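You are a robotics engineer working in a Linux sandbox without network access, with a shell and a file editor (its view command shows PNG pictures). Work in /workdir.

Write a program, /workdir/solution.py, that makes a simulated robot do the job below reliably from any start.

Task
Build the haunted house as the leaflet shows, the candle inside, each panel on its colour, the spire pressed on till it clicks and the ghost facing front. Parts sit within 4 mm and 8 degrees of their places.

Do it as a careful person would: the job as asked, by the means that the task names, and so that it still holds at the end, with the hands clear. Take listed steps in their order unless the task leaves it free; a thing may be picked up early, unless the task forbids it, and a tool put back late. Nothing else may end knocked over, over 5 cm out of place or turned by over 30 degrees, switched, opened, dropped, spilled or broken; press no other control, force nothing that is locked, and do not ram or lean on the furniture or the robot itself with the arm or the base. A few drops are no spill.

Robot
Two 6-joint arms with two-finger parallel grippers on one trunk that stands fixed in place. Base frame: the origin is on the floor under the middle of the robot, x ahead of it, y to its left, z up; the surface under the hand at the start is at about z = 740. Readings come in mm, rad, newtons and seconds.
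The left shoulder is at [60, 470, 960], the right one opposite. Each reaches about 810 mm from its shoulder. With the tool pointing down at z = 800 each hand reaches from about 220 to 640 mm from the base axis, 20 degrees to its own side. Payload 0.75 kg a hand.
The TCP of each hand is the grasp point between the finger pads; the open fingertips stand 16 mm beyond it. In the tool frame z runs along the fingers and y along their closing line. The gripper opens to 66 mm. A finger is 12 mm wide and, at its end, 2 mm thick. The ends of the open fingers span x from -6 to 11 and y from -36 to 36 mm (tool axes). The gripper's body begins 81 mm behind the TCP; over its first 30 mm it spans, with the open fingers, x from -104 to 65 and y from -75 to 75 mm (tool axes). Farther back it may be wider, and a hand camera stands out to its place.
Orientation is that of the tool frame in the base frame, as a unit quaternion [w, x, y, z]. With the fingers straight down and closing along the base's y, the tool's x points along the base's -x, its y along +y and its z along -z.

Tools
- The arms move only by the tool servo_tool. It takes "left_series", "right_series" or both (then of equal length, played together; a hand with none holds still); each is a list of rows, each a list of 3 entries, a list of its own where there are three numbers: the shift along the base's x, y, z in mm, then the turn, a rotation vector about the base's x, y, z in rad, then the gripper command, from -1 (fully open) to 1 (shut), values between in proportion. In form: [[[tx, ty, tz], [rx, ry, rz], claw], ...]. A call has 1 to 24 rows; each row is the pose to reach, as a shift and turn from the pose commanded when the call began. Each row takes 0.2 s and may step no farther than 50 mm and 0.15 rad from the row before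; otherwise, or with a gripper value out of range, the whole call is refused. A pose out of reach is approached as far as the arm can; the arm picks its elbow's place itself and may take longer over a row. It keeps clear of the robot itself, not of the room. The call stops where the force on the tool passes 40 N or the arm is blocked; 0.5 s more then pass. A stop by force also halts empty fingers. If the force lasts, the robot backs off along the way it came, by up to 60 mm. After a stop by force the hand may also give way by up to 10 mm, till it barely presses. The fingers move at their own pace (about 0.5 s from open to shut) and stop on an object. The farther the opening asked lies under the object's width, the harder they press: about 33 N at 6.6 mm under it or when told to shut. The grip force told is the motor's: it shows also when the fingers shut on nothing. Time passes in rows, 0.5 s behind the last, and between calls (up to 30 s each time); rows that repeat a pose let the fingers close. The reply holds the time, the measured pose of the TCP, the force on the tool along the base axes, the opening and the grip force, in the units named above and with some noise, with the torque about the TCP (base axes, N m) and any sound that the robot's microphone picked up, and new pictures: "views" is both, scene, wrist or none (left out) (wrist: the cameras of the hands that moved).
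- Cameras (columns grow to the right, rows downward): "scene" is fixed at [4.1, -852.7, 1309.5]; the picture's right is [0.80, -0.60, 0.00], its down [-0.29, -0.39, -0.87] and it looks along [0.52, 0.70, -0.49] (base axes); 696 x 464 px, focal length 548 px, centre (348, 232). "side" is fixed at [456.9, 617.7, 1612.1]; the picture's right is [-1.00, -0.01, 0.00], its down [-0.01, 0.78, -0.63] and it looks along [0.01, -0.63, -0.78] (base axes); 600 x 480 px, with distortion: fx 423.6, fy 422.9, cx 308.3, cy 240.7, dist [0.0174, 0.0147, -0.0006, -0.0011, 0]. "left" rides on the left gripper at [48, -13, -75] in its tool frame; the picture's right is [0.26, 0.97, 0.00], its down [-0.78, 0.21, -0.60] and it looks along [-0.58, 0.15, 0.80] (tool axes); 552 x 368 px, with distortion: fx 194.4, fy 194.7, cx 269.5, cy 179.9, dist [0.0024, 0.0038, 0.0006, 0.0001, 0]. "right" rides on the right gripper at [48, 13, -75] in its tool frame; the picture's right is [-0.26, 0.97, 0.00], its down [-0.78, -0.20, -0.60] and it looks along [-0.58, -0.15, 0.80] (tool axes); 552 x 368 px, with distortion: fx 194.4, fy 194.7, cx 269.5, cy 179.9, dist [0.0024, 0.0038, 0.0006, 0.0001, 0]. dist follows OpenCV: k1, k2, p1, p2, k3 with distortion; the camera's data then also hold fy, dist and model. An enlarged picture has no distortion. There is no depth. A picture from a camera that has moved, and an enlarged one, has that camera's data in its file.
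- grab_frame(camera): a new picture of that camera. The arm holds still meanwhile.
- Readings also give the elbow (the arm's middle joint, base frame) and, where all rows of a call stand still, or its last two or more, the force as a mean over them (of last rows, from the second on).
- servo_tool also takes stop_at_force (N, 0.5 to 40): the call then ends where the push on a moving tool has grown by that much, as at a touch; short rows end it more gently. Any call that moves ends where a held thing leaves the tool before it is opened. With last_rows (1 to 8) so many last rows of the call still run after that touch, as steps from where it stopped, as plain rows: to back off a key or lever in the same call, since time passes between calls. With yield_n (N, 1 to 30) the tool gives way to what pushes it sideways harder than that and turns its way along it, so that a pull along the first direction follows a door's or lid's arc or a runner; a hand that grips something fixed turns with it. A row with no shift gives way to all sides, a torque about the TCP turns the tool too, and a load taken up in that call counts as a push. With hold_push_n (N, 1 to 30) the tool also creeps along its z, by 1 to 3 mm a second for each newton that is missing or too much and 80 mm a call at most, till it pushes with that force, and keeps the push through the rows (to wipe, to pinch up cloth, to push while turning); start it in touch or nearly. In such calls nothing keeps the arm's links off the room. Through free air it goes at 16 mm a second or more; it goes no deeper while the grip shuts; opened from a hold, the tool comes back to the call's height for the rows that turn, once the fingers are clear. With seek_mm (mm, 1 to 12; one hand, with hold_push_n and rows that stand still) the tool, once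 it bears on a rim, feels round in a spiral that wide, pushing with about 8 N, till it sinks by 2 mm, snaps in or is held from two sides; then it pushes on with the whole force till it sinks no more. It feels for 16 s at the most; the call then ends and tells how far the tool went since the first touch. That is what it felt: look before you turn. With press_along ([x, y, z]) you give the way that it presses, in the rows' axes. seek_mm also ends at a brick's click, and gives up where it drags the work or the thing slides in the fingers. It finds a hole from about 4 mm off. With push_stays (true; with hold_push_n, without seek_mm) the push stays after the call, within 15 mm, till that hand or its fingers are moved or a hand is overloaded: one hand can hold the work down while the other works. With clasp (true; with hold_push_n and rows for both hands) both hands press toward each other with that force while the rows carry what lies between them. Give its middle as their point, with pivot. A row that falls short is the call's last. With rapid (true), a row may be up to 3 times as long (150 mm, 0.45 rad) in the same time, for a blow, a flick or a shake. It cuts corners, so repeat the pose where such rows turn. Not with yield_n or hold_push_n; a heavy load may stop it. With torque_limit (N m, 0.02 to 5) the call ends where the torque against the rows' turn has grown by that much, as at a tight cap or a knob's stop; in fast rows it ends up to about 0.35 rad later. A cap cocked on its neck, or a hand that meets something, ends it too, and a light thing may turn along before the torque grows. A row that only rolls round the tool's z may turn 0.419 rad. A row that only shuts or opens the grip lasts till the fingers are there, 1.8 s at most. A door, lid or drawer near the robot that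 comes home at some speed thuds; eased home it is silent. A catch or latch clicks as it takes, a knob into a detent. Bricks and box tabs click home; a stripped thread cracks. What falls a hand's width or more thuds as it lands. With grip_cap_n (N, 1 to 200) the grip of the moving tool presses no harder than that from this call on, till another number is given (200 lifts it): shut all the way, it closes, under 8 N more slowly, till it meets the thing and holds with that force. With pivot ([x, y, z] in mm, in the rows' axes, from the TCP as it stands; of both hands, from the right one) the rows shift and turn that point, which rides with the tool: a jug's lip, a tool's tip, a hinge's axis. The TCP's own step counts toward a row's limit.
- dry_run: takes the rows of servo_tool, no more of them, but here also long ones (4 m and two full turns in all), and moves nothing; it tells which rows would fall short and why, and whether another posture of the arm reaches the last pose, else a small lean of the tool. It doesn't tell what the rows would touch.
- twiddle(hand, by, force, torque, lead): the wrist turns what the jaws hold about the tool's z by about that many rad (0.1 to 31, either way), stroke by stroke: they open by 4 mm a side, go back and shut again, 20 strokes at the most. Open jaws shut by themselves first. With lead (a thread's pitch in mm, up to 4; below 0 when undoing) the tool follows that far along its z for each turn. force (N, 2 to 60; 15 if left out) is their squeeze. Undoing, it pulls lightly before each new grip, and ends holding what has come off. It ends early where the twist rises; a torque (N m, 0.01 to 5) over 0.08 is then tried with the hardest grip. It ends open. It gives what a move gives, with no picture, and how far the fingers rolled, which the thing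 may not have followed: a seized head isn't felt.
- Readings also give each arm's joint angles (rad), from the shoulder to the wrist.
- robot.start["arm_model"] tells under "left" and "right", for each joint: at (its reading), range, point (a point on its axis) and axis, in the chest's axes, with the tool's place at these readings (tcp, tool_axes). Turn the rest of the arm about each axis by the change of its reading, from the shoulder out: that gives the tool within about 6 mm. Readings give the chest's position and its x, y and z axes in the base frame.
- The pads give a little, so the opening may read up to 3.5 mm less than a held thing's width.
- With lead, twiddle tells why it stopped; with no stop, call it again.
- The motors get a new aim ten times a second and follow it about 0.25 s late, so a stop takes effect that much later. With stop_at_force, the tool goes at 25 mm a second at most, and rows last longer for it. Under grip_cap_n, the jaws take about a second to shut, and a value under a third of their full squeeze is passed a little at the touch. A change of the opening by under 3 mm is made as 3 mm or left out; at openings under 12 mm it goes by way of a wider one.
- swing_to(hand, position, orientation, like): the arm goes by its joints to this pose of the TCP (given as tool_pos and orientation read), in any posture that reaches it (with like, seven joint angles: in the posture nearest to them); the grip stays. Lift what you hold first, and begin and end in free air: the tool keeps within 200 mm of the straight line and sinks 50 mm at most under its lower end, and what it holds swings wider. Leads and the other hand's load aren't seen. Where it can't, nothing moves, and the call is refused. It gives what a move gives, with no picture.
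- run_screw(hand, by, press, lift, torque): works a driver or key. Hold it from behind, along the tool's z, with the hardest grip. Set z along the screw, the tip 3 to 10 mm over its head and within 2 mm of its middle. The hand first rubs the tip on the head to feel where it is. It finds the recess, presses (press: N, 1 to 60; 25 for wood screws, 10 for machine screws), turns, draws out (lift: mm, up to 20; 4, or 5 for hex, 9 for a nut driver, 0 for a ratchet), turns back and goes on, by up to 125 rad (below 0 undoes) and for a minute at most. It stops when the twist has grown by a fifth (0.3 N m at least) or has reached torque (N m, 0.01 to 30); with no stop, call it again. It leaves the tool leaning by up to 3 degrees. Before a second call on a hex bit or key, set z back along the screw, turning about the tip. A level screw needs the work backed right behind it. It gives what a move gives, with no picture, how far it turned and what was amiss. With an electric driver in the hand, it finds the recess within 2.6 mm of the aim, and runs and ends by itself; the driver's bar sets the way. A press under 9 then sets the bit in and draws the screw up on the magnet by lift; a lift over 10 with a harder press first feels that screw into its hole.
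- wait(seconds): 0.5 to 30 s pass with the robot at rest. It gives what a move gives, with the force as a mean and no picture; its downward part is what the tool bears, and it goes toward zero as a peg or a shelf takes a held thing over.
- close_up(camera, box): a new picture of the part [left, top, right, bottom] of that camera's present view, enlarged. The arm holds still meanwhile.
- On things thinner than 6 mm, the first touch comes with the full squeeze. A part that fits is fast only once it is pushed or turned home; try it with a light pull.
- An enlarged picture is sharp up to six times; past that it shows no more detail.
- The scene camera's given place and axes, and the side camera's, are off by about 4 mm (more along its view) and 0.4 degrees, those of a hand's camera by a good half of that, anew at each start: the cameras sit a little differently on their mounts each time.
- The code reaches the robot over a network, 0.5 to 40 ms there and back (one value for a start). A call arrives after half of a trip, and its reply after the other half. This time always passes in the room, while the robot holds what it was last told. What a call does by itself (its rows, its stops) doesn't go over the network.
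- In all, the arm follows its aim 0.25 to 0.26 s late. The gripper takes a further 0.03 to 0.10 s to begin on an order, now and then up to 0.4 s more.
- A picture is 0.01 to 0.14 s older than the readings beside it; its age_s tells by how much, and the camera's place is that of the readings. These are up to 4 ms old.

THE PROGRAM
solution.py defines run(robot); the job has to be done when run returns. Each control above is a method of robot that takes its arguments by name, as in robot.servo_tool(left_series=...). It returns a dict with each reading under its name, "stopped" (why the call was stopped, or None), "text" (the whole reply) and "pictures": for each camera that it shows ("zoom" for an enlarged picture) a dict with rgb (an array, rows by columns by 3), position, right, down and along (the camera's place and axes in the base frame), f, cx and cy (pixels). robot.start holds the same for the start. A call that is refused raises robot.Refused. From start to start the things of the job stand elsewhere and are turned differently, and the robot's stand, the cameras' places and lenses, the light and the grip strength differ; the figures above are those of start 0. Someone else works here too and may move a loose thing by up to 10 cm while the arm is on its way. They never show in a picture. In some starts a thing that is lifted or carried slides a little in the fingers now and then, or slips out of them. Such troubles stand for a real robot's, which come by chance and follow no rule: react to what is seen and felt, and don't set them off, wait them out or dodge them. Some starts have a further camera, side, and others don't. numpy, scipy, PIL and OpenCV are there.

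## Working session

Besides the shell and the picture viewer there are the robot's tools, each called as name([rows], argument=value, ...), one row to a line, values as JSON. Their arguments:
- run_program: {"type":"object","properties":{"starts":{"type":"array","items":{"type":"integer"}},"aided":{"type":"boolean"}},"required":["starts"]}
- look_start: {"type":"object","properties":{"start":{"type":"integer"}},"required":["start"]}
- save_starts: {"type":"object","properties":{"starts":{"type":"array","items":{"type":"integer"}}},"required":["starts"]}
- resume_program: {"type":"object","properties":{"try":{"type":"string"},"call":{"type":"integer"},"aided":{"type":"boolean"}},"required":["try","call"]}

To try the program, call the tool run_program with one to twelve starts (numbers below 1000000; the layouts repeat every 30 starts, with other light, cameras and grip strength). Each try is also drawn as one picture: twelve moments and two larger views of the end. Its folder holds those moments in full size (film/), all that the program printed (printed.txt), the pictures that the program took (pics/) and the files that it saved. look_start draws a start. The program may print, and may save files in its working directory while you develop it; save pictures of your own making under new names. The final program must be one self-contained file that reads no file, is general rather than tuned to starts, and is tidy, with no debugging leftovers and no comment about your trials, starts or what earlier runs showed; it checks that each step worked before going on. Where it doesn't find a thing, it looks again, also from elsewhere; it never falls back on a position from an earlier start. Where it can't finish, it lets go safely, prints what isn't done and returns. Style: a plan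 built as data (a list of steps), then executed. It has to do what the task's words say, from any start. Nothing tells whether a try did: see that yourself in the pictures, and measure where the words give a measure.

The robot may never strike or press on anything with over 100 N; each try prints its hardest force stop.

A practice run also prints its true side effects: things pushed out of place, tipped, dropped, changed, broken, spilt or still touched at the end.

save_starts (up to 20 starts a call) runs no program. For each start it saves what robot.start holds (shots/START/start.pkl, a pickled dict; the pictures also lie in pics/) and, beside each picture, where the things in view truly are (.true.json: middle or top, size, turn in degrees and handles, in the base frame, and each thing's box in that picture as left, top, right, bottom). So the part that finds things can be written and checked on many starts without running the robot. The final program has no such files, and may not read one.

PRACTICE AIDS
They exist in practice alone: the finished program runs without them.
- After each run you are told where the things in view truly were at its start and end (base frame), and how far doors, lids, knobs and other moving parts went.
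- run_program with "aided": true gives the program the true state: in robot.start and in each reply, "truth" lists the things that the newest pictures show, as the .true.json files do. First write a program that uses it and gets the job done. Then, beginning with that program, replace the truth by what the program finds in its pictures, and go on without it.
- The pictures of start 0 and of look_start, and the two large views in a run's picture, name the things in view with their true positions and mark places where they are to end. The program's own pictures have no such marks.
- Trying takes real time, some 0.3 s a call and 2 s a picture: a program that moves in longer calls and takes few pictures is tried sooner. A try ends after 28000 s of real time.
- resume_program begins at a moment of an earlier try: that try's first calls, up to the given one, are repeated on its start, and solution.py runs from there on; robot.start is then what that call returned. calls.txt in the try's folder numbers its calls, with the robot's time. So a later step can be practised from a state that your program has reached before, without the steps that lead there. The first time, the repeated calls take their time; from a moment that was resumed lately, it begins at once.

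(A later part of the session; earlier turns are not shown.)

```bash
cd /workdir && cat src/g_find.py
```

```text
# ---------------------------------------------------------------- finding

def light_and_tint(colours):
    light = colours.mean(-1)
    return light, colours - light[..., None]


class Template:
    """How some parts, taken as one body, look from all round: spots on them with their colours, and a halo."""

    INNER, HALO = 90, 36
    WAYS = np.array([tool_axes(2.39996 * k, np.arccos(1 - (k + 0.5) / 60)) for k in range(120)])

    def __init__(self, parts):
        self.parts, self.model = parts, parts[0][1]
        corners = np.concatenate([apply(T, model.corners) for T, model in parts])
        self.middle = (corners.min(0) + corners.max(0)) / 2
        self.radius = np.linalg.norm(corners - self.middle, axis=1).max()
        solids = [solid for _, model in parts for solid in model.solids]
        self.colours, numbers = np.unique([solid.colour for solid in solids], axis=0, return_inverse=True)
        self.numbers = dict(zip(map(id, solids), numbers.ravel()))

    @functools.lru_cache(None)
    def seen_along(self, way):
        axes, random = self.WAYS[way], np.random.default_rng(0)
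        rim = 6 + 0.1 * self.radius
        ticks, pitch = np.linspace(-1, 1, 48, retstep=True)
        plane = np.stack(np.meshgrid(ticks, ticks), -1).reshape(-1, 2) @ axes[:, :2].T * (self.radius + 1.5 * rim)
        eye, aloft = -500 * axes[:, 2], pose(5000 * UP - self.middle)
        rays = unit(plane - eye)
        depth, solids, _, _ = cast(eye + 5000 * UP, rays, [(None, aloft @ T, model) for T, model in self.parts])
        hits = np.flatnonzero(solids)
        numbers = np.array([self.numbers[solid] for solid in solids[hits]])
        chosen = np.resize(np.argsort(random.exponential(size=len(hits)) * np.sqrt(np.bincount(numbers)[numbers])), self.INNER)
        away = cv2.distanceTransform((solids == 0).reshape(48, 48).astype(np.uint8), cv2.DIST_L2, 3).ravel()
        halo = np.argsort(np.abs(away * pitch * (self.radius + 1.5 * rim) - rim) + 3 * random.random(len(away)))[:self.HALO]
        return self.middle + np.r_[eye + (rays * depth[:, None])[hits[chosen]], plane[halo]], numbers[chosen]

    def spots(self, views):
        """For each view of the body its spots, then its halo, and the numbers of the spots' colours."""
        sights = np.einsum('ni,nij->nj', views[:, :3, :3] @ self.middle + views[:, :3, 3], views[:, :3, :3])
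        ways, which = np.unique((sights @ self.WAYS[:, :, 2].T).argmax(1), return_inverse=True)
        return [np.array(column)[which] for column in zip(*map(self.seen_along, ways))]


def search_step(model):
    return max(5.0, model.radius / 9)


class Palette:
    """A picture's colours, balanced on the table, for searching things in it."""

    def __init__(self, picture, camera, scenery):
        self.picture, self.camera, self.maps = picture, camera, {}
        width, height = picture.size
        grid = np.stack(np.meshgrid(np.arange(1.5, width + 2, 4), np.arange(1.5, height + 2, 4)), -1)
        rays = picture.rays(grid.reshape(-1, 2)) @ camera[:3, :3].T
        depth, solids, _, _ = cast(camera[:3, 3], rays, scenery)
        spots = camera[:3, 3] + rays * depth[:, None]
        self.depth = cv2.erode(np.where(solids, depth, 1e4).reshape(grid.shape[:2]), np.ones((2, 2)))
        colours = cv2.GaussianBlur(picture.log, (0, 0), 0.8) - log_colour(TABLE).astype(np.float32)
        bare = (solids == 0) & (spots[:, 0] > 260) & (spots[:, 0] < 640) & (np.abs(spots[:, 1]) < 560)
        light, tint = light_and_tint(sample(cv2.blur(colours, (3, 3)), grid).reshape(-1, 3)[thinned(bare, 900)])
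        if len(light) > 100:
            likely = (light > np.percentile(light, 85) - 0.35) * np.exp(-(tint ** 2).sum(1) / 0.15 ** 2)
            kin = (np.linalg.norm(tint[:, None] - tint, axis=-1) < 0.02) * likely
            table = kin[kin.sum(1).argmax()] > 0
            picture.arm.balance = np.median(light[table]) + np.median(tint[table], axis=0)
        light, self.tint = light_and_tint(colours - picture.arm.balance.astype(np.float32))
        off_tint = (self.tint ** 2).sum(-1)
        table = np.exp(-0.5 * (off_tint / 0.025 ** 2 + (light / 0.3) ** 2))
        self.light = light - cv2.GaussianBlur(light * table, (0, 0), 22) / (cv2.GaussianBlur(table, (0, 0), 22) + 0.005)
        self.no_table = 1 - np.exp(-0.5 * (off_tint / 0.04 ** 2 + (self.light / np.where(self.light > 0, 0.11, 0.4)) ** 2))

    def likeness(self, colour):
        """For each pixel, from 0 to 1, how well it shows this colour."""
        if tuple(colour) not in self.maps:
            light, tint = light_and_tint(colour - log_colour(TABLE))
            off_tint = ((self.tint - tint) ** 2).sum(-1) / (0.045 + 0.25 * norm(tint)) ** 2
            off_light = ((self.light - light) / np.where(self.light > light, 0.3, 0.55)) ** 2
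            self.maps[tuple(colour)] = (np.exp(-0.5 * (off_tint + off_light)) * self.no_table).astype(np.float32)
        return self.maps[tuple(colour)]

    def lookup(self, seen):
        """The rows and columns of points in the camera's frame, and how far behind them the known things lie."""
        pixels = np.rint(self.picture.pixels(seen.astype(np.float32)))
        inside = self.picture.holds(pixels, 0)
        columns, rows = np.moveaxis((pixels * inside[..., None]).astype(int), -1, 0)
        return rows, columns, inside * self.depth[rows // 4, columns // 4] - np.linalg.norm(seen, axis=-1)

    def scores(self, template, poses):
        """How well the template's colours show at each pose, and end at its outline."""
        views = inverse(self.camera) @ poses
        points, numbers = template.spots(views)
        rows, columns, behind = self.lookup(points @ views[:, :3, :3].transpose(0, 2, 1) + views[:, None, :3, 3])
        maps, n = np.array([self.likeness(colour) for colour in template.colours]), template.INNER
        inner = ((behind[:, :n] > -8) * (maps[numbers, rows[:, :n], columns[:, :n]] - 0.15)).mean(1)
        halo, bare, at = behind[:, n:] > -40, behind[:, n:] > 3000, (rows[:, n:], columns[:, n:])
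        outer = ((halo * np.maximum(maps.max(0)[at], 0.6 * bare * self.no_table[at])).sum(1) + 1) / (halo.sum(1) + 2)
        return inner - outer * min(1.0, 45 / template.radius)

    def sightings(self, template, places, rest, most=5):
        """The likeliest poses of a thing that rests in this way on one of these places, with their scores."""
        model = template.model
        step, random = search_step(model), np.random.default_rng(3)
        likeness = cv2.GaussianBlur(np.max([self.likeness(colour) for colour in template.colours], axis=0), (0, 0), 3)
        rows, columns, behind = self.lookup(apply(inverse(self.camera), places + apply(rest, model.middle)))
        chosen = places[thinned((behind > -8) * likeness[rows, columns] > 0.12, 1500)]
        if not len(chosen):
            return []
        turns = model.turns if rest[2, 2] > 0.99 else 1
        yaws = np.arange(0, 360 / turns, 18) if turns else [0]
        trials = np.concatenate([flat_poses(chosen, np.full(len(chosen), yaw * DEG)) @ rest for yaw in yaws])
        scores = np.concatenate([self.scores(template, trials[k:k + 2000]) for k in range(0, len(trials), 2000)])
        found = []
        while len(found) < 2 * most and scores.max() > -0.15:
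            T = trials[scores.argmax()]
            apart = np.linalg.norm(trials[:, :3, 3] - T[:3, 3], axis=1) / model.radius
            scores[apart + np.linalg.norm(trials[:, :3, :3] - T[:3, :3], axis=(1, 2)) / 2 < 0.9] = -1
            for size in (0.7, 0.4, 0.2, 0.1):
                noise = random.normal(size=(80, 3)) * size * (np.arange(80) > 0)[:, None]
                middle = apply(T, model.middle)
                nearby = flat_poses(middle + noise * [step, step, 0], noise[:, 2] * 15 * DEG) @ pose(-middle) @ T
                rated = self.scores(template, nearby)
                T = nearby[rated.argmax()]
            found.append((rated.max(), T))
        found.sort(key=lambda entry: -entry[0])
        return [(score, T) for k, (score, T) in enumerate(found)
                if not any(norm((T - other)[:3, 3]) < 0.4 * model.radius and np.allclose(T[:3, :3], other[:3, :3], atol=0.4)
                           for _, other in found[:k])][:most]


def patch(middle, length, width):
    return np.array([(middle[0] + i * length, middle[1] + j * width, BOARD_Z) for i in (-1, 0, 1) for j in (-1, 0, 1)])


def landmarks(thing, T=None):
    """Some points of a thing, for judging how well it shows."""
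    model = thing.model
    points = model.cloud[thinned(model.cloud[:, 2] >= min(0, model.high[2]) - 0.5, 24)]
    return apply(thing.pose if T is None else T, points)


def around(points, margin):
    return (points + margin * np.r_[np.eye(3), -np.eye(3)][:, None]).reshape(-1, 3)


def support(thing):
    """The thing on the table that this one rides on, or else itself."""
    return support(thing.holder) if isinstance(thing.holder, Thing) else thing


def away_from(seen):
    """A bias against lines of sight that have been used."""
    return lambda sights: sum((4 * np.exp(2 * (sights @ sight - 1)) for sight in seen), np.zeros(len(sights)))


STILL, NUDGED = np.zeros(6), spread(0.8, 0.05, 0.02, 0.4)


class Finder:
    """Calibrates the arms on the base, and finds things and finds them again."""

    OVERVIEWS = [(400, 370), (560, 360), (380, 130), (580, 140), (470, 520), (320, 400)]

    def __init__(self, scene, mover):
        self.scene, self.mover = scene, mover
        self.overviews, self.postures = [], {arm: [] for arm in scene.arms}

    def survey(self):
        scene = self.scene
        for arm in scene.arms:
            arm.get_in_step()
        for arm in scene.arms:
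            self.mover.park(arm.mate)
            self.calibrate(arm)
            for x, y in self.OVERVIEWS[:3]:
                self.overview(arm, (x, y * arm.flank))
        for thing in scene.things.values():
            if not thing.found and thing.holder is None:
                self.search(thing)
        corners = np.concatenate([apply(thing.pose, thing.model.corners) for thing in scene.present()])
        scene.floor, scene.front, scene.back = TABLE_Z, corners[:, 0].min(), corners[:, 0].max() + 10
        self.overviews = []

    def calibrate(self, arm):
        """Looks at the base from six unlike postures, which tells how the joints truly stand."""
        base, seen = self.scene.things['base'], 0
        for distance, slope in [(480, 60), (330, 45), (330, 65), (380, 35), (300, 50), (330, 50)] * 2:
            points = landmarks(base) if base.found else patch((460, 0), 150, 150)
            if seen < 6 and self.look_from_elsewhere(arm, points, distance, slope=slope, through=[base]):
                picture = self.scene.picture(arm, points + 0.3 * (points - points.mean(0)) if seen else None)
                seen += base.found and self.track(picture, base, STILL) or self.identify(picture, base)
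        if seen < 4:
            raise Trouble(f'the {arm.side} camera does not find the base')

    def look_from_elsewhere(self, arm, points, distance, **wishes):
        there = self.mover.watch(arm, points, distance, unlike=self.postures[arm][-8:], **wishes)
        self.postures[arm].append(arm.q)
        return there

    def overview(self, arm, middle):
        if self.look_from_elsewhere(arm, patch(middle, 150, 220), 470, slope=60, through=self.scene.present()):
            picture = self.scene.picture(arm, patch(middle, 190, 270))
            hands = [entry for entry in self.scene.scenery(arm) if entry[0] in self.scene.arms]
            self.overviews.append((picture, picture.pose, hands))

    def viewer(self, point):
        """The empty hand that is best placed to look at a point."""
        return max(self.scene.arms, key=lambda arm: arm.flank * point[1] - 1000 * bool(arm.held))

    def places(self, thing, near):
        """Points where a thing may rest: on the table, or on top of a board if it may have fallen there."""
        step = search_step(thing.model)
        places = np.stack(np.meshgrid(np.arange(*TABLE_X, step), np.arange(*TABLE_Y, step), [TABLE_Z]), -1).reshape(-1, 3)
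        for board in map(self.scene.things.get, ['base', *RACKED]) if thing.home else ():
            top = board.model.solids[0]
            places[(np.abs(apply(inverse(board.pose), places) - top.middle) < top.half)[:, :2].all(1), 2] = board.pose[2, 3]
        return places if near is None else places[np.linalg.norm(places[:, :2] - near[:2], axis=1) < 170]

    def sightings(self, palette, thing, near=None):
        """Where a thing may be by its colours: its scores, holders and poses."""
        scene, model, template = self.scene, thing.model, Template(self.scene.parts(thing))
        space = Space([(other.pose, other.model) for other in scene.present(scene.family(thing))], 0)
        found = [(palette.scores(template, host.pose @ spot[None])[0] + 0.3, host, host.pose @ spot)
                 for host, spot in thing.haunts.items() if host.found]
        for rest in model.rests if thing.home or thing.name == 'ghost' else model.rests[:1]:
            found += [(score, None, T) for score, T in palette.sightings(template, self.places(thing, near), rest)
                      if space.clearance([(T, model)], 0) > -7][:3]
        return [entry for entry in found if entry[0] > -0.05]

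    def identify(self, picture, thing, near=None):
        """Finds a thing in a picture by its colours and then by its outline; True if it is there."""
        scene = self.scene
        palette = Palette(picture, picture.pose, scene.scenery(picture.arm, scene.family(thing)))
        before, fits = (thing.holder, thing.local, thing.placed), []
        for score, holder, T in self.sightings(palette, thing, near):
            local = T if holder is None else inverse(holder.pose) @ T
            thing.put(holder, local, spread(6, 0.5, 1, 7))
            fit = scene.fit(picture, thing, laden=True)
            if fit.sound() and fit.share > 0.6:
                fits.append((fit.share + 0.5 * score, holder, local, fit))
        if not fits:
            thing.put(*before[:2], spread(2, 0.5, 1, 2))
            thing.placed = before[2]
            return False
        _, holder, local, fit = max(fits, key=lambda entry: entry[0])
        thing.put(holder, local, IN_RACK * 2 if holder else spread(60, 0.3, 0.2 + 2 * (local[2, 2] < 0.99), 30))
        scene.take(picture, thing, fit)
        if thing.name == 'ghost':
            thing.model = ghost_model(False)
            self.find_face(picture, thing)
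        self.track(picture, thing, STILL)
        return True

    def confirm(self, arm, thing):
        """Whether a thing that was just found also shows along another line of sight; if not, it is forgotten."""
        seen = [self.sight(arm, thing)]
        for slope in (40, 55):
            if self.mover.watch(arm, landmarks(thing), 180 + thing.model.radius, slope=slope, bias=away_from(seen)):
                if self.track(self.scene.picture(arm, around(landmarks(thing), 45)), thing, NUDGED, (1, 4)):
                    return True
                seen.append(self.sight(arm, thing))
        thing.placed = len(seen) == 1
        return thing.placed

    def sight(self, arm, thing):
        return unit(apply(thing.pose, thing.model.middle) - (arm.pose @ arm.eye)[:3, 3])

    def search(self, thing, near=None):
        """Follows up the likeliest sightings in the overviews with a close look, and takes more of them when they run out."""
        scene, tried, hints, read = self.scene, [], [], 0
        thing.placed = False
        flanks = (1, -1) if near is None or near[1] > 0 else (-1, 1)
        places = [(x, y * flank) for x, y in self.OVERVIEWS[3:] + self.OVERVIEWS[:3] for flank in flanks]
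        places = places if near is None else [near] * 3 + sorted(places, key=lambda place: norm(near[:2] - place))[:6]
        while True:
            for picture, camera, hands in self.overviews[read:]:
                known = [(other, other.pose, other.model) for other in scene.present()]
                hints += self.sightings(Palette(picture, camera, hands + known), thing)
            read = len(self.overviews)
            hints = [hint for hint in hints if sum(norm(hint[2][:3, 3] - spot) < 45 for spot in tried) < 1 + (hint[0] > 0.3)]
            if hints and len(tried) < 4 + read:
                T = max(hints, key=lambda hint: hint[0])[2]
                tried.append(T[:3, 3])
                arm, points = self.viewer(T[:3, 3]), landmarks(thing, T)
                if self.look_from_elsewhere(arm, points, 200 + thing.model.radius, slope=45):
                    if self.identify(scene.picture(arm, around(points, 45)), thing, T[:3, 3]) and self.confirm(arm, thing):
                        return True
            elif places:
                place = places.pop(0)
                self.overview(self.viewer(place), place)
            else:
                return False

    def find_again(self, thing):
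        """Looks for a thing, and first for what it rides on, where it was last and then farther round."""
        if support(thing) is not thing and not self.find_again(support(thing)):
            return False
        place = apply(thing.pose, thing.model.middle)
        arm = self.viewer(place)
        self.mover.park(arm.mate)
        for slope in (50, 35) if thing.placed else ():
            if self.look_from_elsewhere(arm, landmarks(thing), 220 + thing.model.radius, slope=slope):
                picture = self.scene.picture(arm, around(landmarks(thing), 100))
                if self.track(picture, thing, NUDGED if thing.holder is None else IN_RACK) or self.identify(picture, thing, place):
                    break
        else:
            self.overviews = []
            if not self.search(thing, place if place[2] > 0.5 * TABLE_Z else None):
                return False
        thing.missed = False
        return True

    def track(self, picture, thing, doubt, scales=(1, 4, 10)):
        """Measures a thing that may have shifted by about this much, or by a good deal more if that fits better."""
        scene, belief, needed = self.scene, self.scene.belief, 0.0
        before, best = belief.cover, (None, belief.cover)
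        for scale in scales if doubt.any() else (1,):
            belief.cover = before.copy()
            thing.loosen(scale * doubt)
            fit = scene.fit(picture, thing)
            if fit.sound(expected=scale <= 1) and fit.share > needed:
                best, needed = (fit, belief.cover), fit.share + 0.15
            needed = max(needed, 0.8)
            if needed > 1:
                break
        fit, belief.cover = best
        if fit:
            scene.take(picture, thing, fit)
        return bool(fit)

    def find_face(self, picture, ghost):
        """Tries the ghost's turns for one at which dark eyes and mouth show with white above and below; True if that is news."""
        yaws = np.arange(0, 360, 3) * DEG
        poses = ghost.pose @ flat_poses(np.zeros((len(yaws), 3)), yaws)
        spots = np.array([[apply(T, FACE + height * UP) for height in (0, -5, 5)] for T in poses])
        rays = spots - picture.pose[:3, 3]
        depth = cast(picture.pose[:3, 3], unit(rays).reshape(-1, 3), self.scene.scenery(picture.arm, [ghost]))[0]
        pixels = picture.pixels(apply(inverse(picture.pose), spots))
        shown = ((depth.reshape(rays.shape[:-1]) > np.linalg.norm(rays, axis=-1)) & picture.holds(pixels)).all(1)
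        shown &= np.einsum('nij,kj,nki->nk', poses[:, :3, :3], unit(FACE * [1, 1, 0]), unit(rays[:, 0])) < -0.35
        light = sample(cv2.GaussianBlur(picture.log, (0, 0), 1.2), pixels).mean(-1)
        dark = np.clip(light[:, 1:].min(1) - light[:, 0], 0, 1.5)
        best = (shown * (dark - 0.35)).sum(1).argmax()
        if (dark[best][shown[best]] > 0.45).sum() < max(2, shown[best].sum()) or ghost.model.turns and np.cos(yaws[best]) > 0.92:
            return False
        ghost.model = ghost_model(True)
        ghost.put(ghost.holder, ghost.local @ flat_pose(0, 0, 0, yaws[best]), spread(1, 0.5, 1, 1))
        self.scene.belief.loosen(ghost.span, np.diag(spread(0, 0, 0, 4) ** 2))
        self.track(picture, ghost, STILL)
        return True
```

```bash
cd /workdir && cat src/h_route.py
```

```text
# ---------------------------------------------------------------- routes

STANDOFF, LIFT, HOVER = 40.0, 30.0, 22.0
GAPE, NARROW_GAPE = 14.0, 6.0
ALOFT = pose((500, 0, 1500))
LAWN_SPOTS = [(105, 80), (105, 25), (100, -61), (55, -58), (0, -72), (-100, -61), (-108, -10), (-108, 85)]
MEETINGS = np.array([pose(spot, rot_z(yaw * DEG) @ rot_y(pitch * DEG) @ rot_x(roll * DEG))
                     for spot in [(290, 0, 1000), (290, 0, 1060), (350, 0, 1110), (330, 110, 1060), (330, -110, 1060)]
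                     for yaw in range(0, 360, 20) for pitch in range(-60, 61, 20) for roll in (-35, 0, 35)])


@dataclass
class Hold:
    """One arm's share in carrying a thing: its grasp, and the thing's poses where it takes it and lets go."""
    arm: Arm
    grasp: Grasp
    start: np.ndarray
    end: np.ndarray
    gape: float = GAPE      # how much wider than the thing the fingers are as they come round it


def backed(T, distance=STANDOFF):
    return T @ pose((0, 0, -distance))


def open_hand(grasp, gape=GAPE):
    return hand_model(round(grasp.width + gape))


@functools.lru_cache(None)
def fitting_grasps(model):
    """The grasps at which the open hand keeps clear of the thing itself."""
    space = Space([(ALOFT, model)])
    return [grasp for grasp in model.grasps if space.clearance([(ALOFT @ grasp.pose, open_hand(grasp))], 3) > 2.5]


def crowding(room):
    return ((12 - room) / 6) ** 2 if room > 2.5 else np.inf


@functools.lru_cache(None)
def beside(model, first):
    """What it costs a second hand to hold a thing beside the first, by the thing's turn between them and its grasp."""
    space = Space([(ALOFT @ first.pose, open_hand(first))])

    def cost(tool, grasp):
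        if tool[:3, 2] @ first.pose[:3, 2] > 0.8 or norm(apply(tool, PAD) - apply(first.pose, PAD)) < 20:
            return np.inf
        coming = [backed(tool, distance) for distance in (0, STANDOFF / 2, STANDOFF)]
        parting = [pose(distance * first.pose[:3, 2]) @ tool for distance in (STANDOFF / 2, STANDOFF)]
        return crowding(space.clearance([(ALOFT @ T, open_hand(grasp)) for T in coming + parting], 16) - 4)

    return np.array([[cost(turn @ grasp.pose, grasp) for grasp in fitting_grasps(model)] for turn in model.alike(np.eye(4))])


def effort(arm, stages):
    """The worst strain among tool poses that follow one another; inf where the wrist would flip between them."""
    q = arm.postures(stages)
    return np.where(np.abs(q - q[0]).max((0, -1)) < 1.2, arm.chain.strain(q).max(0), np.inf)


def towing(handle, move):
    """The hand's move that tows a host by this handle through the given one."""
    return move if handle.model.turns else pose((move @ handle.pose - handle.pose)[:3, 3])


class Station:
    """Alike poses of a thing at one place, and what it costs to hold it there, by arm, pose and grasp."""

    def __init__(self, arms, grasps, poses, rise, space, gape=GAPE):
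        self.arms, self.grasps, self.poses, self.space, self.gape = arms, grasps, poses, space, gape
        tools = poses[:, None] @ np.array([grasp.pose for grasp in grasps])
        self.stages = np.array([tools, raised(tools, rise), backed(tools)])
        self.strain = np.array([effort(arm, self.stages) for arm in arms])

    def crowding(self, k, n, arm=None):
        room, grasp = 12.0, self.grasps[n]
        for T in self.stages[:, k, n]:
            if room > 2.5:
                room = self.space.clearance([(T, open_hand(grasp, self.gape))] + ([arm.forearm_at(T)] if arm else []), room)
        return crowding(room)

    def cheapest(self):
        """For each arm and grasp the least cost, and the number of the pose that gives it."""
        costs, numbers = np.full(self.strain.shape[::2], np.inf), np.zeros(self.strain.shape[::2], int)
        for a, n in np.ndindex(costs.shape):
            for k in np.argsort(self.strain[a, :, n]):
                if self.strain[a, k, n] < costs[a, n]:
                    cost = self.strain[a, k, n] + self.crowding(k, n, self.arms[a])
                    if cost < costs[a, n]:
                        costs[a, n], numbers[a, n] = cost, k
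        return costs, numbers

    def best(self, further, limit):
        """The cheapest way (arm, pose, grasp) to hold it here, given further costs for each arm and grasp."""
        costs, way = self.strain + further[:, None], None
        for a, k, n in zip(*np.unravel_index(np.argsort(costs, axis=None)[:80], costs.shape)):
            if costs[a, k, n] < limit:
                cost = costs[a, k, n] + self.crowding(k, n, self.arms[a])
                if cost < limit:
                    limit, way = cost, (a, k, n)
        return (limit, way) if way else (np.inf, None)

    def after(self, moves):
        """Roughly the least cost for each arm and grasp, had the place and all round it made each of these moves."""
        costs = np.full((len(moves), *self.strain.shape[::2]), np.inf)
        for n in range(len(self.grasps)):
            crowd = np.array([self.crowding(k, n) for k in range(len(self.poses))])
            roomy = np.isfinite(crowd)
            if roomy.any():
                stages = moves[:, None] @ self.stages[:, None, roomy, n]
                costs[..., n] = np.array([effort(arm, stages) + crowd[roomy] for arm in self.arms]).min(-1).T
        return costs


class Router:
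    """Chooses arms and grasps that take a thing to its place: directly, by setting it down or by the other hand."""

    def __init__(self, scene):
        self.scene = scene

    def free_spots(self, thing):
        """Poses in which a thing could stand on the lawn or on the table."""
        scene, base, foot = self.scene, self.scene.things['base'], -thing.model.low[2]
        lawn = [base.pose @ pose((x, y, foot)) for x, y in LAWN_SPOTS]
        table = [pose((x, y, TABLE_Z + foot)) for y in (0, 30, -30, 60, -60, 90, -90, 130, -130, 180, -180, 240, -240, 300, -300)
                 for x in np.arange(scene.front + 25, 620, 25 if abs(y) < 100 else 60)]
        found = []
        for spots, but, room in ((lawn, [base, thing], 10), (table, [thing], 22)):
            space = Space([(other.pose, other.model) for other in scene.present(but)], 0)
            found += [T for T in spots if space.clearance([(T, thing.model)], room) >= room]
        return [T @ flat_pose(0, 0, 0, yaw * DEG) for T in found for yaw in range(0, 360, 40 if thing.model.turns else 360)]

    def route(self, thing, seats, shunned, gape, direct=False, towards=None):
        """The holds that take a thing to one of these poses, best one towards a point, and their cost.

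        It shuns holds that have been tried.
        """
        arms, model = self.scene.arms, thing.model
        space, grasps = self.scene.space(but=[thing]), list(fitting_grasps(model))
        if thing.holder in arms:
            grasps.append(Grasp(inverse(thing.local), thing.holder.opening + 2, 0))
            starts, taking = [thing.pose], np.full((2, len(grasps)), np.inf)
            taking[arms.index(thing.holder), -1], first = 0, np.zeros(taking.shape, int)
        else:
            starts = model.alike(thing.pose)
            taking, first = Station(arms, grasps, starts, LIFT, space, gape).cheapest()
        ends = np.concatenate([model.alike(seat) for seat in seats])
        target = Station(arms, grasps, ends, model.entry + HOVER, space)
        if towards is not None:
            target.strain += np.linalg.norm(ends[:, None, :3, 3] - towards, axis=-1) / 60
        giving, last = target.cheapest()
        own = np.array([[grasp.cost + 2 * sum(hold.arm is arm and hold.grasp is grasp for hold in shunned) for grasp in grasps]
                        for arm in arms])
        a, n = np.unravel_index((taking + giving + own).argmin(), taking.shape)
        cost = (taking + giving + own)[a, n]
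        holds = [Hold(arms[a], grasps[n], starts[first[a, n]], ends[last[a, n]], gape)]
        taking, giving = taking + own + model.bother, giving + own
        if cost > taking.min() + giving.min() and not direct:
            relay = (self.via_stand if model.stands else self.via_air)(thing, grasps, taking, giving, cost, space)
            if relay:
                cost, (a, left, m), (b, taken, n) = relay
                holds = [Hold(arms[a], grasps[m], starts[first[a, m]], left, gape),
                         Hold(arms[b], grasps[n], taken, ends[last[b, n]])]
        return holds, cost

    def via_stand(self, thing, grasps, taking, giving, limit, space):
        """The cheapest way to set a thing down and to take it anew: its cost, and twice an arm, a pose and a grasp."""
        relay, stations = None, [Station(self.scene.arms, grasps, thing.model.alike(T), LIFT, space) for T in self.free_spots(thing)]
        least = np.array([[(station.strain + further[:, None]).min() for further in (taking, giving)] for station in stations])
        for k in np.argsort(least.sum(1)) if stations else ():
            if least[k].sum() >= limit:
                break
            station = stations[k]
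            cost, one = station.best(taking, limit - least[k, 1] - 0.2)
            more, two = station.best(giving, limit - cost) if one else (0, None)
            if two:
                limit = cost + more
                relay = (limit, *((a, station.poses[j], n) for a, j, n in (one, two)))
        return relay

    def via_air(self, thing, grasps, taking, giving, limit, space):
        """The same for passing it from one hand to the other."""
        arms, model, relay = self.scene.arms, thing.model, None
        sharing, places = np.array([beside(model, grasp) for grasp in grasps]), MEETINGS @ pose(-model.middle)
        costs = taking[:, :, None, None] + sharing + giving[::-1, None, None, :sharing.shape[2]]
        for a, m, j, n in zip(*np.unravel_index(np.argsort(costs, axis=None)[:24], costs.shape)):
            cost, turn = costs[a, m, j, n], model.alike(np.eye(4))[j]
            if cost + 0.3 >= limit:
                break
            holds = (arms[a], grasps[m].pose), (arms[1 - a], turn @ grasps[n].pose)
            strain = sum(effort(arm, np.array([places @ tool, backed(places @ tool, 2 * STANDOFF)])) for arm, tool in holds)
            for k in np.argsort(strain)[:30]:
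                if cost + strain[k] < limit:
                    one, two = ([(places[k] @ tool, hand_model(30)), arm.forearm_at(places[k] @ tool)] for arm, tool in holds)
                    if min(space.clearance(one + two + [(places[k], model)], 30), Space(one).clearance(two[1:], 30),
                           Space(two).clearance(one[1:], 30)) >= 30:
                        limit = cost + strain[k]
                        relay = (limit, (a, places[k], m), (1 - a, places[k] @ turn, n))
        return relay

    def hold_to_press(self, thing):
        """The best hold on the tip of a thing that waits to be pressed home."""
        arms, tips = self.scene.arms, thing.model.tips
        station = Station(arms, tips, thing.model.alike(thing.pose), 0, self.scene.space(but=[thing]))
        _, way = station.best(np.array([[tip.cost for tip in tips]]), np.inf)
        if not way:
            raise NoWay(thing)
        a, k, n = way
        return Hold(arms[a], tips[n], station.poses[k], station.poses[k])

    def prospects(self, jobs, host, moves):
        """Roughly what the jobs (a part, its seat on the base) would cost after each of these moves of a host."""
        scene, base = self.scene, self.scene.things['base']
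        built, gone, total = [(thing.pose, thing.model) for thing in scene.family(base)], scene.family(base), 0
        for thing, seat in jobs:
            model, grasps, still = thing.model, fitting_grasps(thing.model), np.eye(4)[None]
            gone.append(thing)
            if host is base or thing.holder is host:
                source = Station(scene.arms, grasps, model.alike(thing.pose), LIFT, scene.space(but=gone))
                target = Station(scene.arms, grasps, model.alike(base.pose @ seat), model.entry + HOVER, Space(built))
                taking = np.minimum(source.after(still if host is base else moves) + [grasp.cost for grasp in grasps], 20)
                giving = np.minimum(target.after(moves if host is base else still), 20)
                relay = taking.min((1, 2)) + giving.min((1, 2))
                if not model.stands:
                    sharing = np.array([beside(model, grasp).min(0) for grasp in grasps])
                    relay = ((taking[..., None] + sharing).min(2) + giving[:, ::-1]).min((1, 2))
                total = total + np.minimum((taking + giving).min((1, 2)), relay + model.bother) ** 1.5
            built.append((base.pose @ seat, model))
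        return total

    def best_tow(self, jobs, host, handle, home, leash, but, worth):
        """The move of a host, towed by a part on it, that eases the jobs most; None if it is not worth so much.

        It turns as it trails behind the part, and stays within a leash of its home.
        """
        scene, T = self.scene, host.pose
        board, grip = Model(host.model.solids[:1]), handle.pose[:3, 3]
        space = Space([(thing.pose, thing.model) for thing in scene.present(scene.family(host) + list(but))], 0, scene.back + 10)
        room, lever = min(space.clearance([(T, board)], 9), 9) - 1, grip - apply(T, board.middle)
        ticks = np.linspace(-1.3 * leash, 1.3 * leash, 31)
        inertia = board.radius ** 2 + norm(lever[:2]) ** 2
        moves = [flat_pose(*(grip + (x, y, 0)), (lever[0] * y - lever[1] * x) / inertia) @ pose(-grip) for x in ticks for y in ticks]
        moves = np.array([np.eye(4)] + [
            move for move in moves if norm((move @ T - home)[:2, 3]) < leash and norm((move @ T - T)[:2, 3]) > 10
            and (move @ T)[0, 3] > scene.front + 80
            and all(space.clearance([(between(T, move @ T, share), board)], room) >= room for share in (1, 0.7, 0.35))])
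        corners = (moves @ T @ np.c_[board.corners, np.ones(8)].T)[:, :3]
        overhang = np.maximum(scene.front - corners[:, 0].min(1), 0)
        costs = self.prospects(jobs, host, moves) + (overhang / 20) ** 2 + np.linalg.norm(corners - corners[0], axis=1).mean(1) / 25
        costs[0] -= worth
        return moves[costs.argmin()] if costs.argmin() else None

    def tow_hold(self, host, handle, move):
        """The hold on a part that tows its host through a move, or through as much of it as can be done."""
        scene, grasps, family = self.scene, fitting_grasps(handle.model), self.scene.family(host)
        for share in (1, 0.65, 0.35):
            part = between(host.pose, move @ host.pose, share) @ inverse(host.pose)
            ends = [Station(scene.arms, grasps, towing(handle, M) @ handle.model.alike(handle.pose), 0,
                            scene.space(family, [(M @ thing.pose, thing.model) for thing in family if thing is not handle]))
                    for M in (np.eye(4), part)]
            costs, best = ends[0].strain + ends[1].strain + [grasp.cost for grasp in grasps], (np.inf, None)
            for a, k, n in zip(*np.unravel_index(np.argsort(costs, axis=None), costs.shape)):
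                if costs[a, k, n] < best[0]:
                    cost = costs[a, k, n] + sum(end.crowding(k, n, scene.arms[a]) for end in ends)
                    if cost < best[0]:
                        best = cost, Hold(scene.arms[a], grasps[n], ends[0].poses[k], ends[1].poses[k])
            if best[1]:
                return best[1], part
        raise Trouble(f'no hand can slide the {host.name}')

    def spots_to_wait(self, thing, seats, move=np.eye(4), swept=Space([]), relay=np.inf):
        """The free spots from which a thing is best taken to its seat later, when the base has made a move.

        It costs a relay where that cannot be done in one go.
        """
        scene, base, model = self.scene, self.scene.things['base'], thing.model
        earlier, grasps = list(seats)[:list(seats).index(thing)], fitting_grasps(model)
        house = [(move @ base.pose, base.model)] + [(move @ base.pose @ seats[part], part.model) for part in earlier]
        space, rated = scene.space([base, thing] + earlier, house), []
        giving = Station(scene.arms, grasps, model.alike(move @ base.pose @ seats[thing]), model.entry + HOVER, space).cheapest()[0]
        for T in self.free_spots(thing):
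            on_lawn = T[2, 3] > BOARD_Z
            if on_lawn or swept.clearance([(T, model)], 20) >= 20:
                station = Station(scene.arms, grasps, model.alike(move @ T if on_lawn else T), LIFT, space)
                further = np.minimum(giving - giving.min() if np.isfinite(giving.min()) else np.zeros(giving.shape), relay)
                rated.append((station.best(further, 20)[0], T))
        return [T for cost, T in sorted(rated, key=lambda entry: entry[0])[:10] if np.isfinite(cost)]
```

```bash
cd /workdir && cat src/i_handle.py
```

```text
# ---------------------------------------------------------------- handling

GRIPPED = np.array([1.0, 0.7, 1.0, 1.5 * DEG, 2 * DEG, 1.5 * DEG])
SLID = np.array([1.0, 0.15, 1.0, 0.4 * DEG, 2 * DEG, 0.4 * DEG])
SET_DOWN, WOBBLED = spread(1.5, 1.5, 1.5, 2), spread(0.8, 0.05, 0.3, 0.4)


def frame_of(holder):
    return np.eye(4) if holder is None else holder.pose


def has_slid(arm):
    slide = to_twist(pose(-PAD) @ arm.held.local @ inverse(arm.grip) @ pose(PAD))
    return norm(slide[:3]) > 6 or abs(slide[4]) > 6 * DEG


class Handler:
    """Picks things up, passes them on and puts them down, and watches how that goes."""

    def __init__(self, scene, mover, finder):
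        self.scene, self.mover, self.finder = scene, mover, finder
        self.vantages = {thing: [] for thing in scene.things.values()}
        self.refusals = {thing: 0 for thing in scene.things.values()}

    # looking

    def look_at(self, arm, thing, doubt, scales=(1, 4, 10)):
        """Measures a thing and what it rides on; True if it is there."""
        picture = self.scene.picture(arm, around(landmarks(thing), 40))
        if support(thing) is not thing:
            self.finder.track(picture, support(thing), NUDGED, (1, 4))
        return self.finder.track(picture, thing, doubt, scales)

    def look_in_hand(self, arm, doubt=SLID):
        """Measures the held thing; unless it shows where it was gripped, the other hand looks too."""
        if not self.finder.track(self.scene.picture(arm), arm.held, doubt, (1, 4)) or has_slid(arm):
            self.look_from_aside(arm, doubt)
        self.check_grip(arm)

    def look_from_aside(self, arm, doubt):
        """Measures the held thing with the other hand's camera, across the fingers; True if it shows."""
        other, across, seen = arm.mate, arm.pose[:3, 1], []
        for slope in (25, 45):
            if self.mover.watch(other, landmarks(arm.held), 220, slope=slope,
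                                bias=lambda sights: away_from(seen)(sights) - 3 * (sights @ across) ** 2):
                if self.look_at(other, arm.held, doubt):
                    return True
            seen.append(self.finder.sight(other, arm.held))
        return False

    def check_grip(self, arm):
        """Calls for a new route if the held thing has slid far in the fingers."""
        if has_slid(arm):
            arm.grip = arm.held.local
            raise Trouble(f'the {arm.held.name} has slid in the fingers')

    def post_observer(self, arm, points, stages):
        """Brings the other hand to where it sees these points from the side, clear of the arm's coming poses."""
        other = arm.mate
        coming = [limb for T in stages for limb in self.mover.laden(arm, arm.posture(T))]
        sight = unit((points.mean(0) - (stages[0] @ arm.eye)[:3, 3]) * [1, 1, 0])
        if not self.mover.watch(other, points, 230, slope=35, bias=lambda sights: 1.5 * (sights @ sight) ** 2,
                                obstacles=coming, unlike=self.vantages[arm.held]):
            self.mover.park(other)
        self.vantages[arm.held].append(other.q)

    # taking

    def stops(self, arm, thing, tool):
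        """How far before a grasp the hand looks: from afar if there is room, before its tips pass the thing, and close."""
        space, own = self.mover.space_for(arm), Space([(thing.pose, thing.model)], 0)
        far = near = STANDOFF
        for distance in np.linspace(STANDOFF, 110, 5)[1:]:
            q = arm.posture(backed(tool, distance))
            strain, room = arm.chain.strain(q), space.clearance(arm.body(q), 20)
            if room < 6 or np.isinf(strain):
                break
            if own.clearance([(backed(tool, near), fingers_model(0))], 3) < 3:
                far = near = distance
            elif room >= 20 and distance > 70 and strain < 6:
                far = distance
        return sorted({far, near, STANDOFF}, reverse=True)

    def reach(self, arm, thing, grasp, gape):
        """Brings the open hand round a thing, looking at it on the way there."""
        def goal(distance):
            return backed(thing.pose @ grasp.pose, distance)

        def look(share):
            if in_air:
                self.look_at(arm, thing, STILL)
            elif not self.look_at(arm, thing, share * (NUDGED if thing.holder is None else WOBBLED)):
                raise Lost(thing)

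        in_air = thing.holder in self.scene.arms
        arm.fingers(grasp.width + gape)
        stops = self.stops(arm, thing, goal(0))
        L('stops', stops)
        self.mover.travel(arm, arm.posture(goal(stops[0])), alone=in_air)
        look(1)
        for distance in stops[1:]:
            arm.glide(goal(distance), 10)
            look(1)
        miss = np.zeros(3)
        for tolerance in (2.5, 3.5, 4.5) if thing.model.turns > 1 else (2.2, 2.8, 3.5):
            arm.glide(goal(22), 7)
            look(0.25)
            for distance in (10, 0):
                arm.glide(pose(np.clip(miss / 3, -2, 2)) @ goal(distance), 5)
            L('reach miss', (inverse(arm.pose) @ goal(0))[:3, 3], gap(arm.pose, goal(0))[3:] / DEG)
            miss = apply(goal(0), PAD) - apply(arm.pose, PAD)
            if norm(miss) < tolerance:
                return
            arm.glide(goal(STANDOFF), 10)
        raise Trouble(f'the fingers do not get round the {thing.name}')

    def grip(self, arm, thing, grasp):
        """Shuts the fingers, which centre the thing and square it to their pads."""
        off = to_twist(pose(-PAD) @ inverse(arm.pose) @ thing.pose @ grasp.pose @ pose(PAD)) * [1, 0, 1, 0, 1, 0]
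        arm.fingers(0, 5)
        L('grip', arm.opening, off * [1, 1, 1, 57, 57, 57])
        if not max(grasp.width - 5.5, 1.5) < arm.opening < grasp.width + 1.5:
            raise Lost(thing)
        thing.put(arm, pose(PAD) @ from_twist(off) @ pose(-PAD) @ inverse(grasp.pose), GRIPPED)
        arm.held, arm.held_width, arm.grip = thing, arm.opening, thing.local

    def seize(self, thing, hold):
        """Gets a grip on a thing, or else draws the open hand back."""
        arm = hold.arm
        thing.count_as(hold.start)
        if thing.holder not in self.scene.arms:
            self.mover.make_way(arm, [arm.posture(backed(thing.pose @ hold.grasp.pose, d)) for d in (0, STANDOFF, 110)])
        try:
            self.reach(arm, thing, hold.grasp, hold.gape)
            self.grip(arm, thing, hold.grasp)
        except Trouble:
            if norm(arm.pose[:3, 3] - (thing.pose @ hold.grasp.pose)[:3, 3]) < STANDOFF - 10:
                self.withdraw(arm, hold.grasp.width + hold.gape)
            raise

    def take(self, thing, hold):
        """Lifts a thing, or leaves it where it is if it sticks."""
        arm, thing.home = hold.arm, (thing.holder, thing.local)
        self.seize(thing, hold)
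        start = arm.pose
        arm.glide(raised(start, LIFT), 5, free=False)
        L('lifted', gap(start, arm.pose)[:3], arm.force)
        if arm.pose[2, 3] < start[2, 3] + LIFT - 8:
            arm.glide(start, 5, free=False)
            thing.put(*thing.home, SET_DOWN)
            self.let_go(arm)
            raise Lost(thing)
        self.look_in_hand(arm)

    def withdraw(self, arm, opening):
        arm.fingers(opening, 4)
        for distance in (STANDOFF, STANDOFF / 2):
            path = arm.line(backed(arm.pose, distance), 8)
            if path:
                arm.follow(path)
                break

    def let_go(self, arm):
        """Takes the load off the arm, opens the fingers and draws them back."""
        arm.held = None
        arm.follow([arm.q], free=False)
        self.withdraw(arm, arm.held_width + 2 + GAPE)

    def pass_on(self, thing, first, second):
        giver, taker = first.arm, second.arm
        meeting = giver.posture(first.end @ inverse(thing.local))
        self.mover.make_way(giver, [meeting])
        self.mover.travel(giver, meeting)
        if not self.look_from_aside(giver, SLID) and not self.look_at(giver, thing, SLID):
            raise Trouble(f'the {thing.name} does not show in the hand')
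        self.check_grip(giver)
        self.seize(thing, Hold(taker, second.grasp, thing.pose @ inverse(first.end) @ second.start, second.end))
        self.let_go(giver)
        self.look_in_hand(taker, SLID / 4)

    # putting

    def look_at_seat(self, arm, marks, points):
        """Measures the held thing, and the things that mark its seat, with both cameras."""
        thing, seen = arm.held, set()
        for viewer in (arm.mate, arm):
            picture = self.scene.picture(viewer, None if viewer is arm else around(points, 45))
            for target in marks + [thing]:
                doubt = SLID if target is thing else NUDGED if target is marks[0] else NUDGED / 3
                if self.finder.track(picture, target, doubt * (target not in seen), (1, 4, 10) if target is thing else (1, 4)):
                    seen.add(target)
            if marks and thing.name == 'ghost' and thing.model.turns and self.finder.find_face(picture, thing):
                raise Trouble('the ghost faces another way')
        if marks and not seen.intersection(marks):
            raise Lost(marks[0])
        if thing not in seen:
            raise Trouble(f'the {thing.name} does not show in the hand')
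        self.check_grip(arm)

    def lower(self, arm, host, spot, entry):
        """Puts the held thing down on a spot, given in the host's frame; it enters there by some depth.

        If it keeps meeting the rim, the aim goes round the spot.
        """
        thing = arm.held
        foot = np.array([0, 0, thing.model.low[2]])

        def seat():
            count = self.refusals[thing]
            return frame_of(host) @ pose(1.3 * (count > 1) * rot_z(2.4 * count)[:, 0]) @ spot

        def goal(height):
            return raised(seat(), height) @ inverse(thing.local)

        marks = [part for part in self.scene.family(host) if part is host
                 or Space([(part.pose, part.model)], 0).clearance([(seat(), thing.model)], 2) < 2] if host else []
        points = np.r_[landmarks(thing, raised(seat(), entry + 5)),
                       apply(seat(), foot + entry * UP) + 14 * np.r_[np.eye(3)[:2], -np.eye(3)[:2]]]
        self.post_observer(arm, points, [goal(entry + 5), goal(entry + HOVER + 20), goal(0), backed(goal(0), STANDOFF)])
        self.mover.travel(arm, arm.posture(goal(entry + HOVER)))
        self.look_at_seat(arm, marks, points)
        miss = np.zeros(3)
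        for tolerance in np.linspace(1.1, 1.9, 5) + 2 * (entry == 0):
            aim = pose(np.clip(miss / 5, -1, 1) * [1, 1, 0])
            for height in (16, 10, 6, 3):
                arm.glide(aim @ goal(entry + height), 3.5)
                if height == 10:
                    self.look_at_seat(arm, marks, points)
                miss = apply(seat(), foot) - apply(thing.pose, foot)
                L('miss', height, miss + entry * UP, gap(thing.pose, seat())[3:] / DEG)
            if norm(miss[:2]) < tolerance:
                if self.descend(arm, goal, entry) and self.is_down(arm, seat(), entry):
                    self.refusals[thing] = 0
                    return
                self.refusals[thing] += 1
                miss = 2 * (apply(seat(), foot) - apply(thing.pose, foot)) * (self.refusals[thing] < 2)
            arm.glide(raised(arm.pose, (goal(entry + HOVER) - arm.pose)[2, 3]), 6, free=False)
        raise Trouble(f'the {thing.name} does not go in')

    def descend(self, arm, goal, entry):
        """Goes down in stages while the thing follows; True if it got all the way."""
        for height in [*np.arange(entry - 10, 6, -16), 0]:
            arm.glide(goal(height), 3.5, free=False)
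            for push in (3, 6, 10):
                L('   at', height, 'left', gap(goal(height), arm.pose)[:3], arm.force)
                if arm.pose[2, 3] - goal(height)[2, 3] < (3.5 if height else 0.2 * push + arm.held.model.snap):
                    break
                arm.glide(goal(height - 1), 3.5, free=False, push=-push * UP)
            if arm.pose[2, 3] - goal(height)[2, 3] > (5 if height else 4 + arm.held.model.snap):
                return False
        return True

    def is_down(self, arm, seat, entry):
        """Whether the held thing may be let go: all its foot is in the hole, or it stands over its foot."""
        model = arm.held.model
        self.look_at(arm.mate, arm.held, SLID)
        L('is down', gap(seat, arm.held.pose) * [1, 1, 1, 57, 57, 57])
        off = inverse(seat) @ arm.held.pose
        foot = apply(off, model.foot)
        steady = norm((apply(off, model.middle) - foot.mean(0))[:2]) < 0.6 * model.foot[:, 0].max()
        return foot[:, 2].max() - model.low[2] < np.clip(entry - 1.5, 4.5, 11.5) and bool(entry or steady)

    def press(self, arm, most):
        """Presses the held thing down until it clicks, or until the force is up to so many newtons."""
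        for push in range(12, most, 3):
            if not arm.clicked and arm.force[2] < most:
                arm.follow([arm.q], free=False, push=-push * UP, rest=3)
                L('press', push, arm.pose[:3, 3], arm.force, arm.clicked)
        return arm.clicked

    def press_again(self, thing, hold):
        host, spot, hold.arm.clicked = thing.holder, thing.local, False
        self.seize(thing, hold)
        thing.fast = self.press(hold.arm, 28)
        self.leave(hold.arm, host, spot)

    def put(self, arm, host, spot, entry):
        thing, arm.clicked = arm.held, False
        self.lower(arm, host, spot, entry)
        thing.fast = bool(entry and thing.model.snap) and self.press(arm, 22)
        self.leave(arm, host, spot)

    def leave(self, arm, host, spot):
        """Lets go of the held thing, and sees whether it stays on its spot."""
        thing = arm.held
        thing.put(host, spot, SET_DOWN)
        if host:
            thing.haunts[host] = spot
        self.let_go(arm)
        if not self.look_at(arm.mate, thing, SET_DOWN, (0, 2, 5)):
            raise Lost(thing)
        self.look_at(arm, thing, STILL)

    def lay_down(self, arm):
        """Lets go of the held thing just above a free part of the table."""
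        thing, space = arm.held, self.mover.space_for(arm)
        others = Space([(other.pose, other.model) for other in self.scene.present([thing])], 0)
        for x, y, tilt in itertools.product(range(int(self.scene.front) + 130, 600, 40), range(150, 560, 40), (0, 0.6)):
            tool = pose((x, arm.flank * y, 0), tool_axes(0, tilt))
            tool = raised(tool, TABLE_Z + 3 - apply(tool @ thing.local, thing.model.corners)[:, 2].min())
            q = arm.posture(tool)
            if (np.isfinite(arm.chain.strain(q)) and others.clearance([(tool @ thing.local, thing.model)], 40) >= 40
                    and space.clearance(arm.body(q), 5) >= 5 and self.mover.go(arm, q)):
                thing.hand_to(None, SET_DOWN)
                thing.missed = True
                return self.let_go(arm)
        raise Trouble(f'there is no room to put the {thing.name} down')

    def tow(self, host, handle, hold, move):
        """Slides a host by a part that sits in it."""
        arm, seat = hold.arm, handle.local
        self.mover.park(arm.mate)
        self.seize(handle, hold)
        start, shift = handle.pose, (move @ handle.pose - handle.pose)[:3, 3]
        try:
            arm.glide(towing(handle, move) @ arm.pose, 6, free=False, push=6 * unit(shift) - 2 * UP, rest=3)
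        finally:
            done = (handle.pose - start)[:3, 3] * [1, 1, 0]
            turn = yaw_of(move) * norm(done) / norm(shift)
            host.put(None, flat_pose(*(start[:3, 3] + done), turn) @ pose(-start[:3, 3]) @ host.pose, spread(4, 0.3, 0.2, 4))
            handle.put(host, seat, SET_DOWN / 2)
            L('towed', shift, done, turn / DEG, arm.force)
            self.let_go(arm)
```

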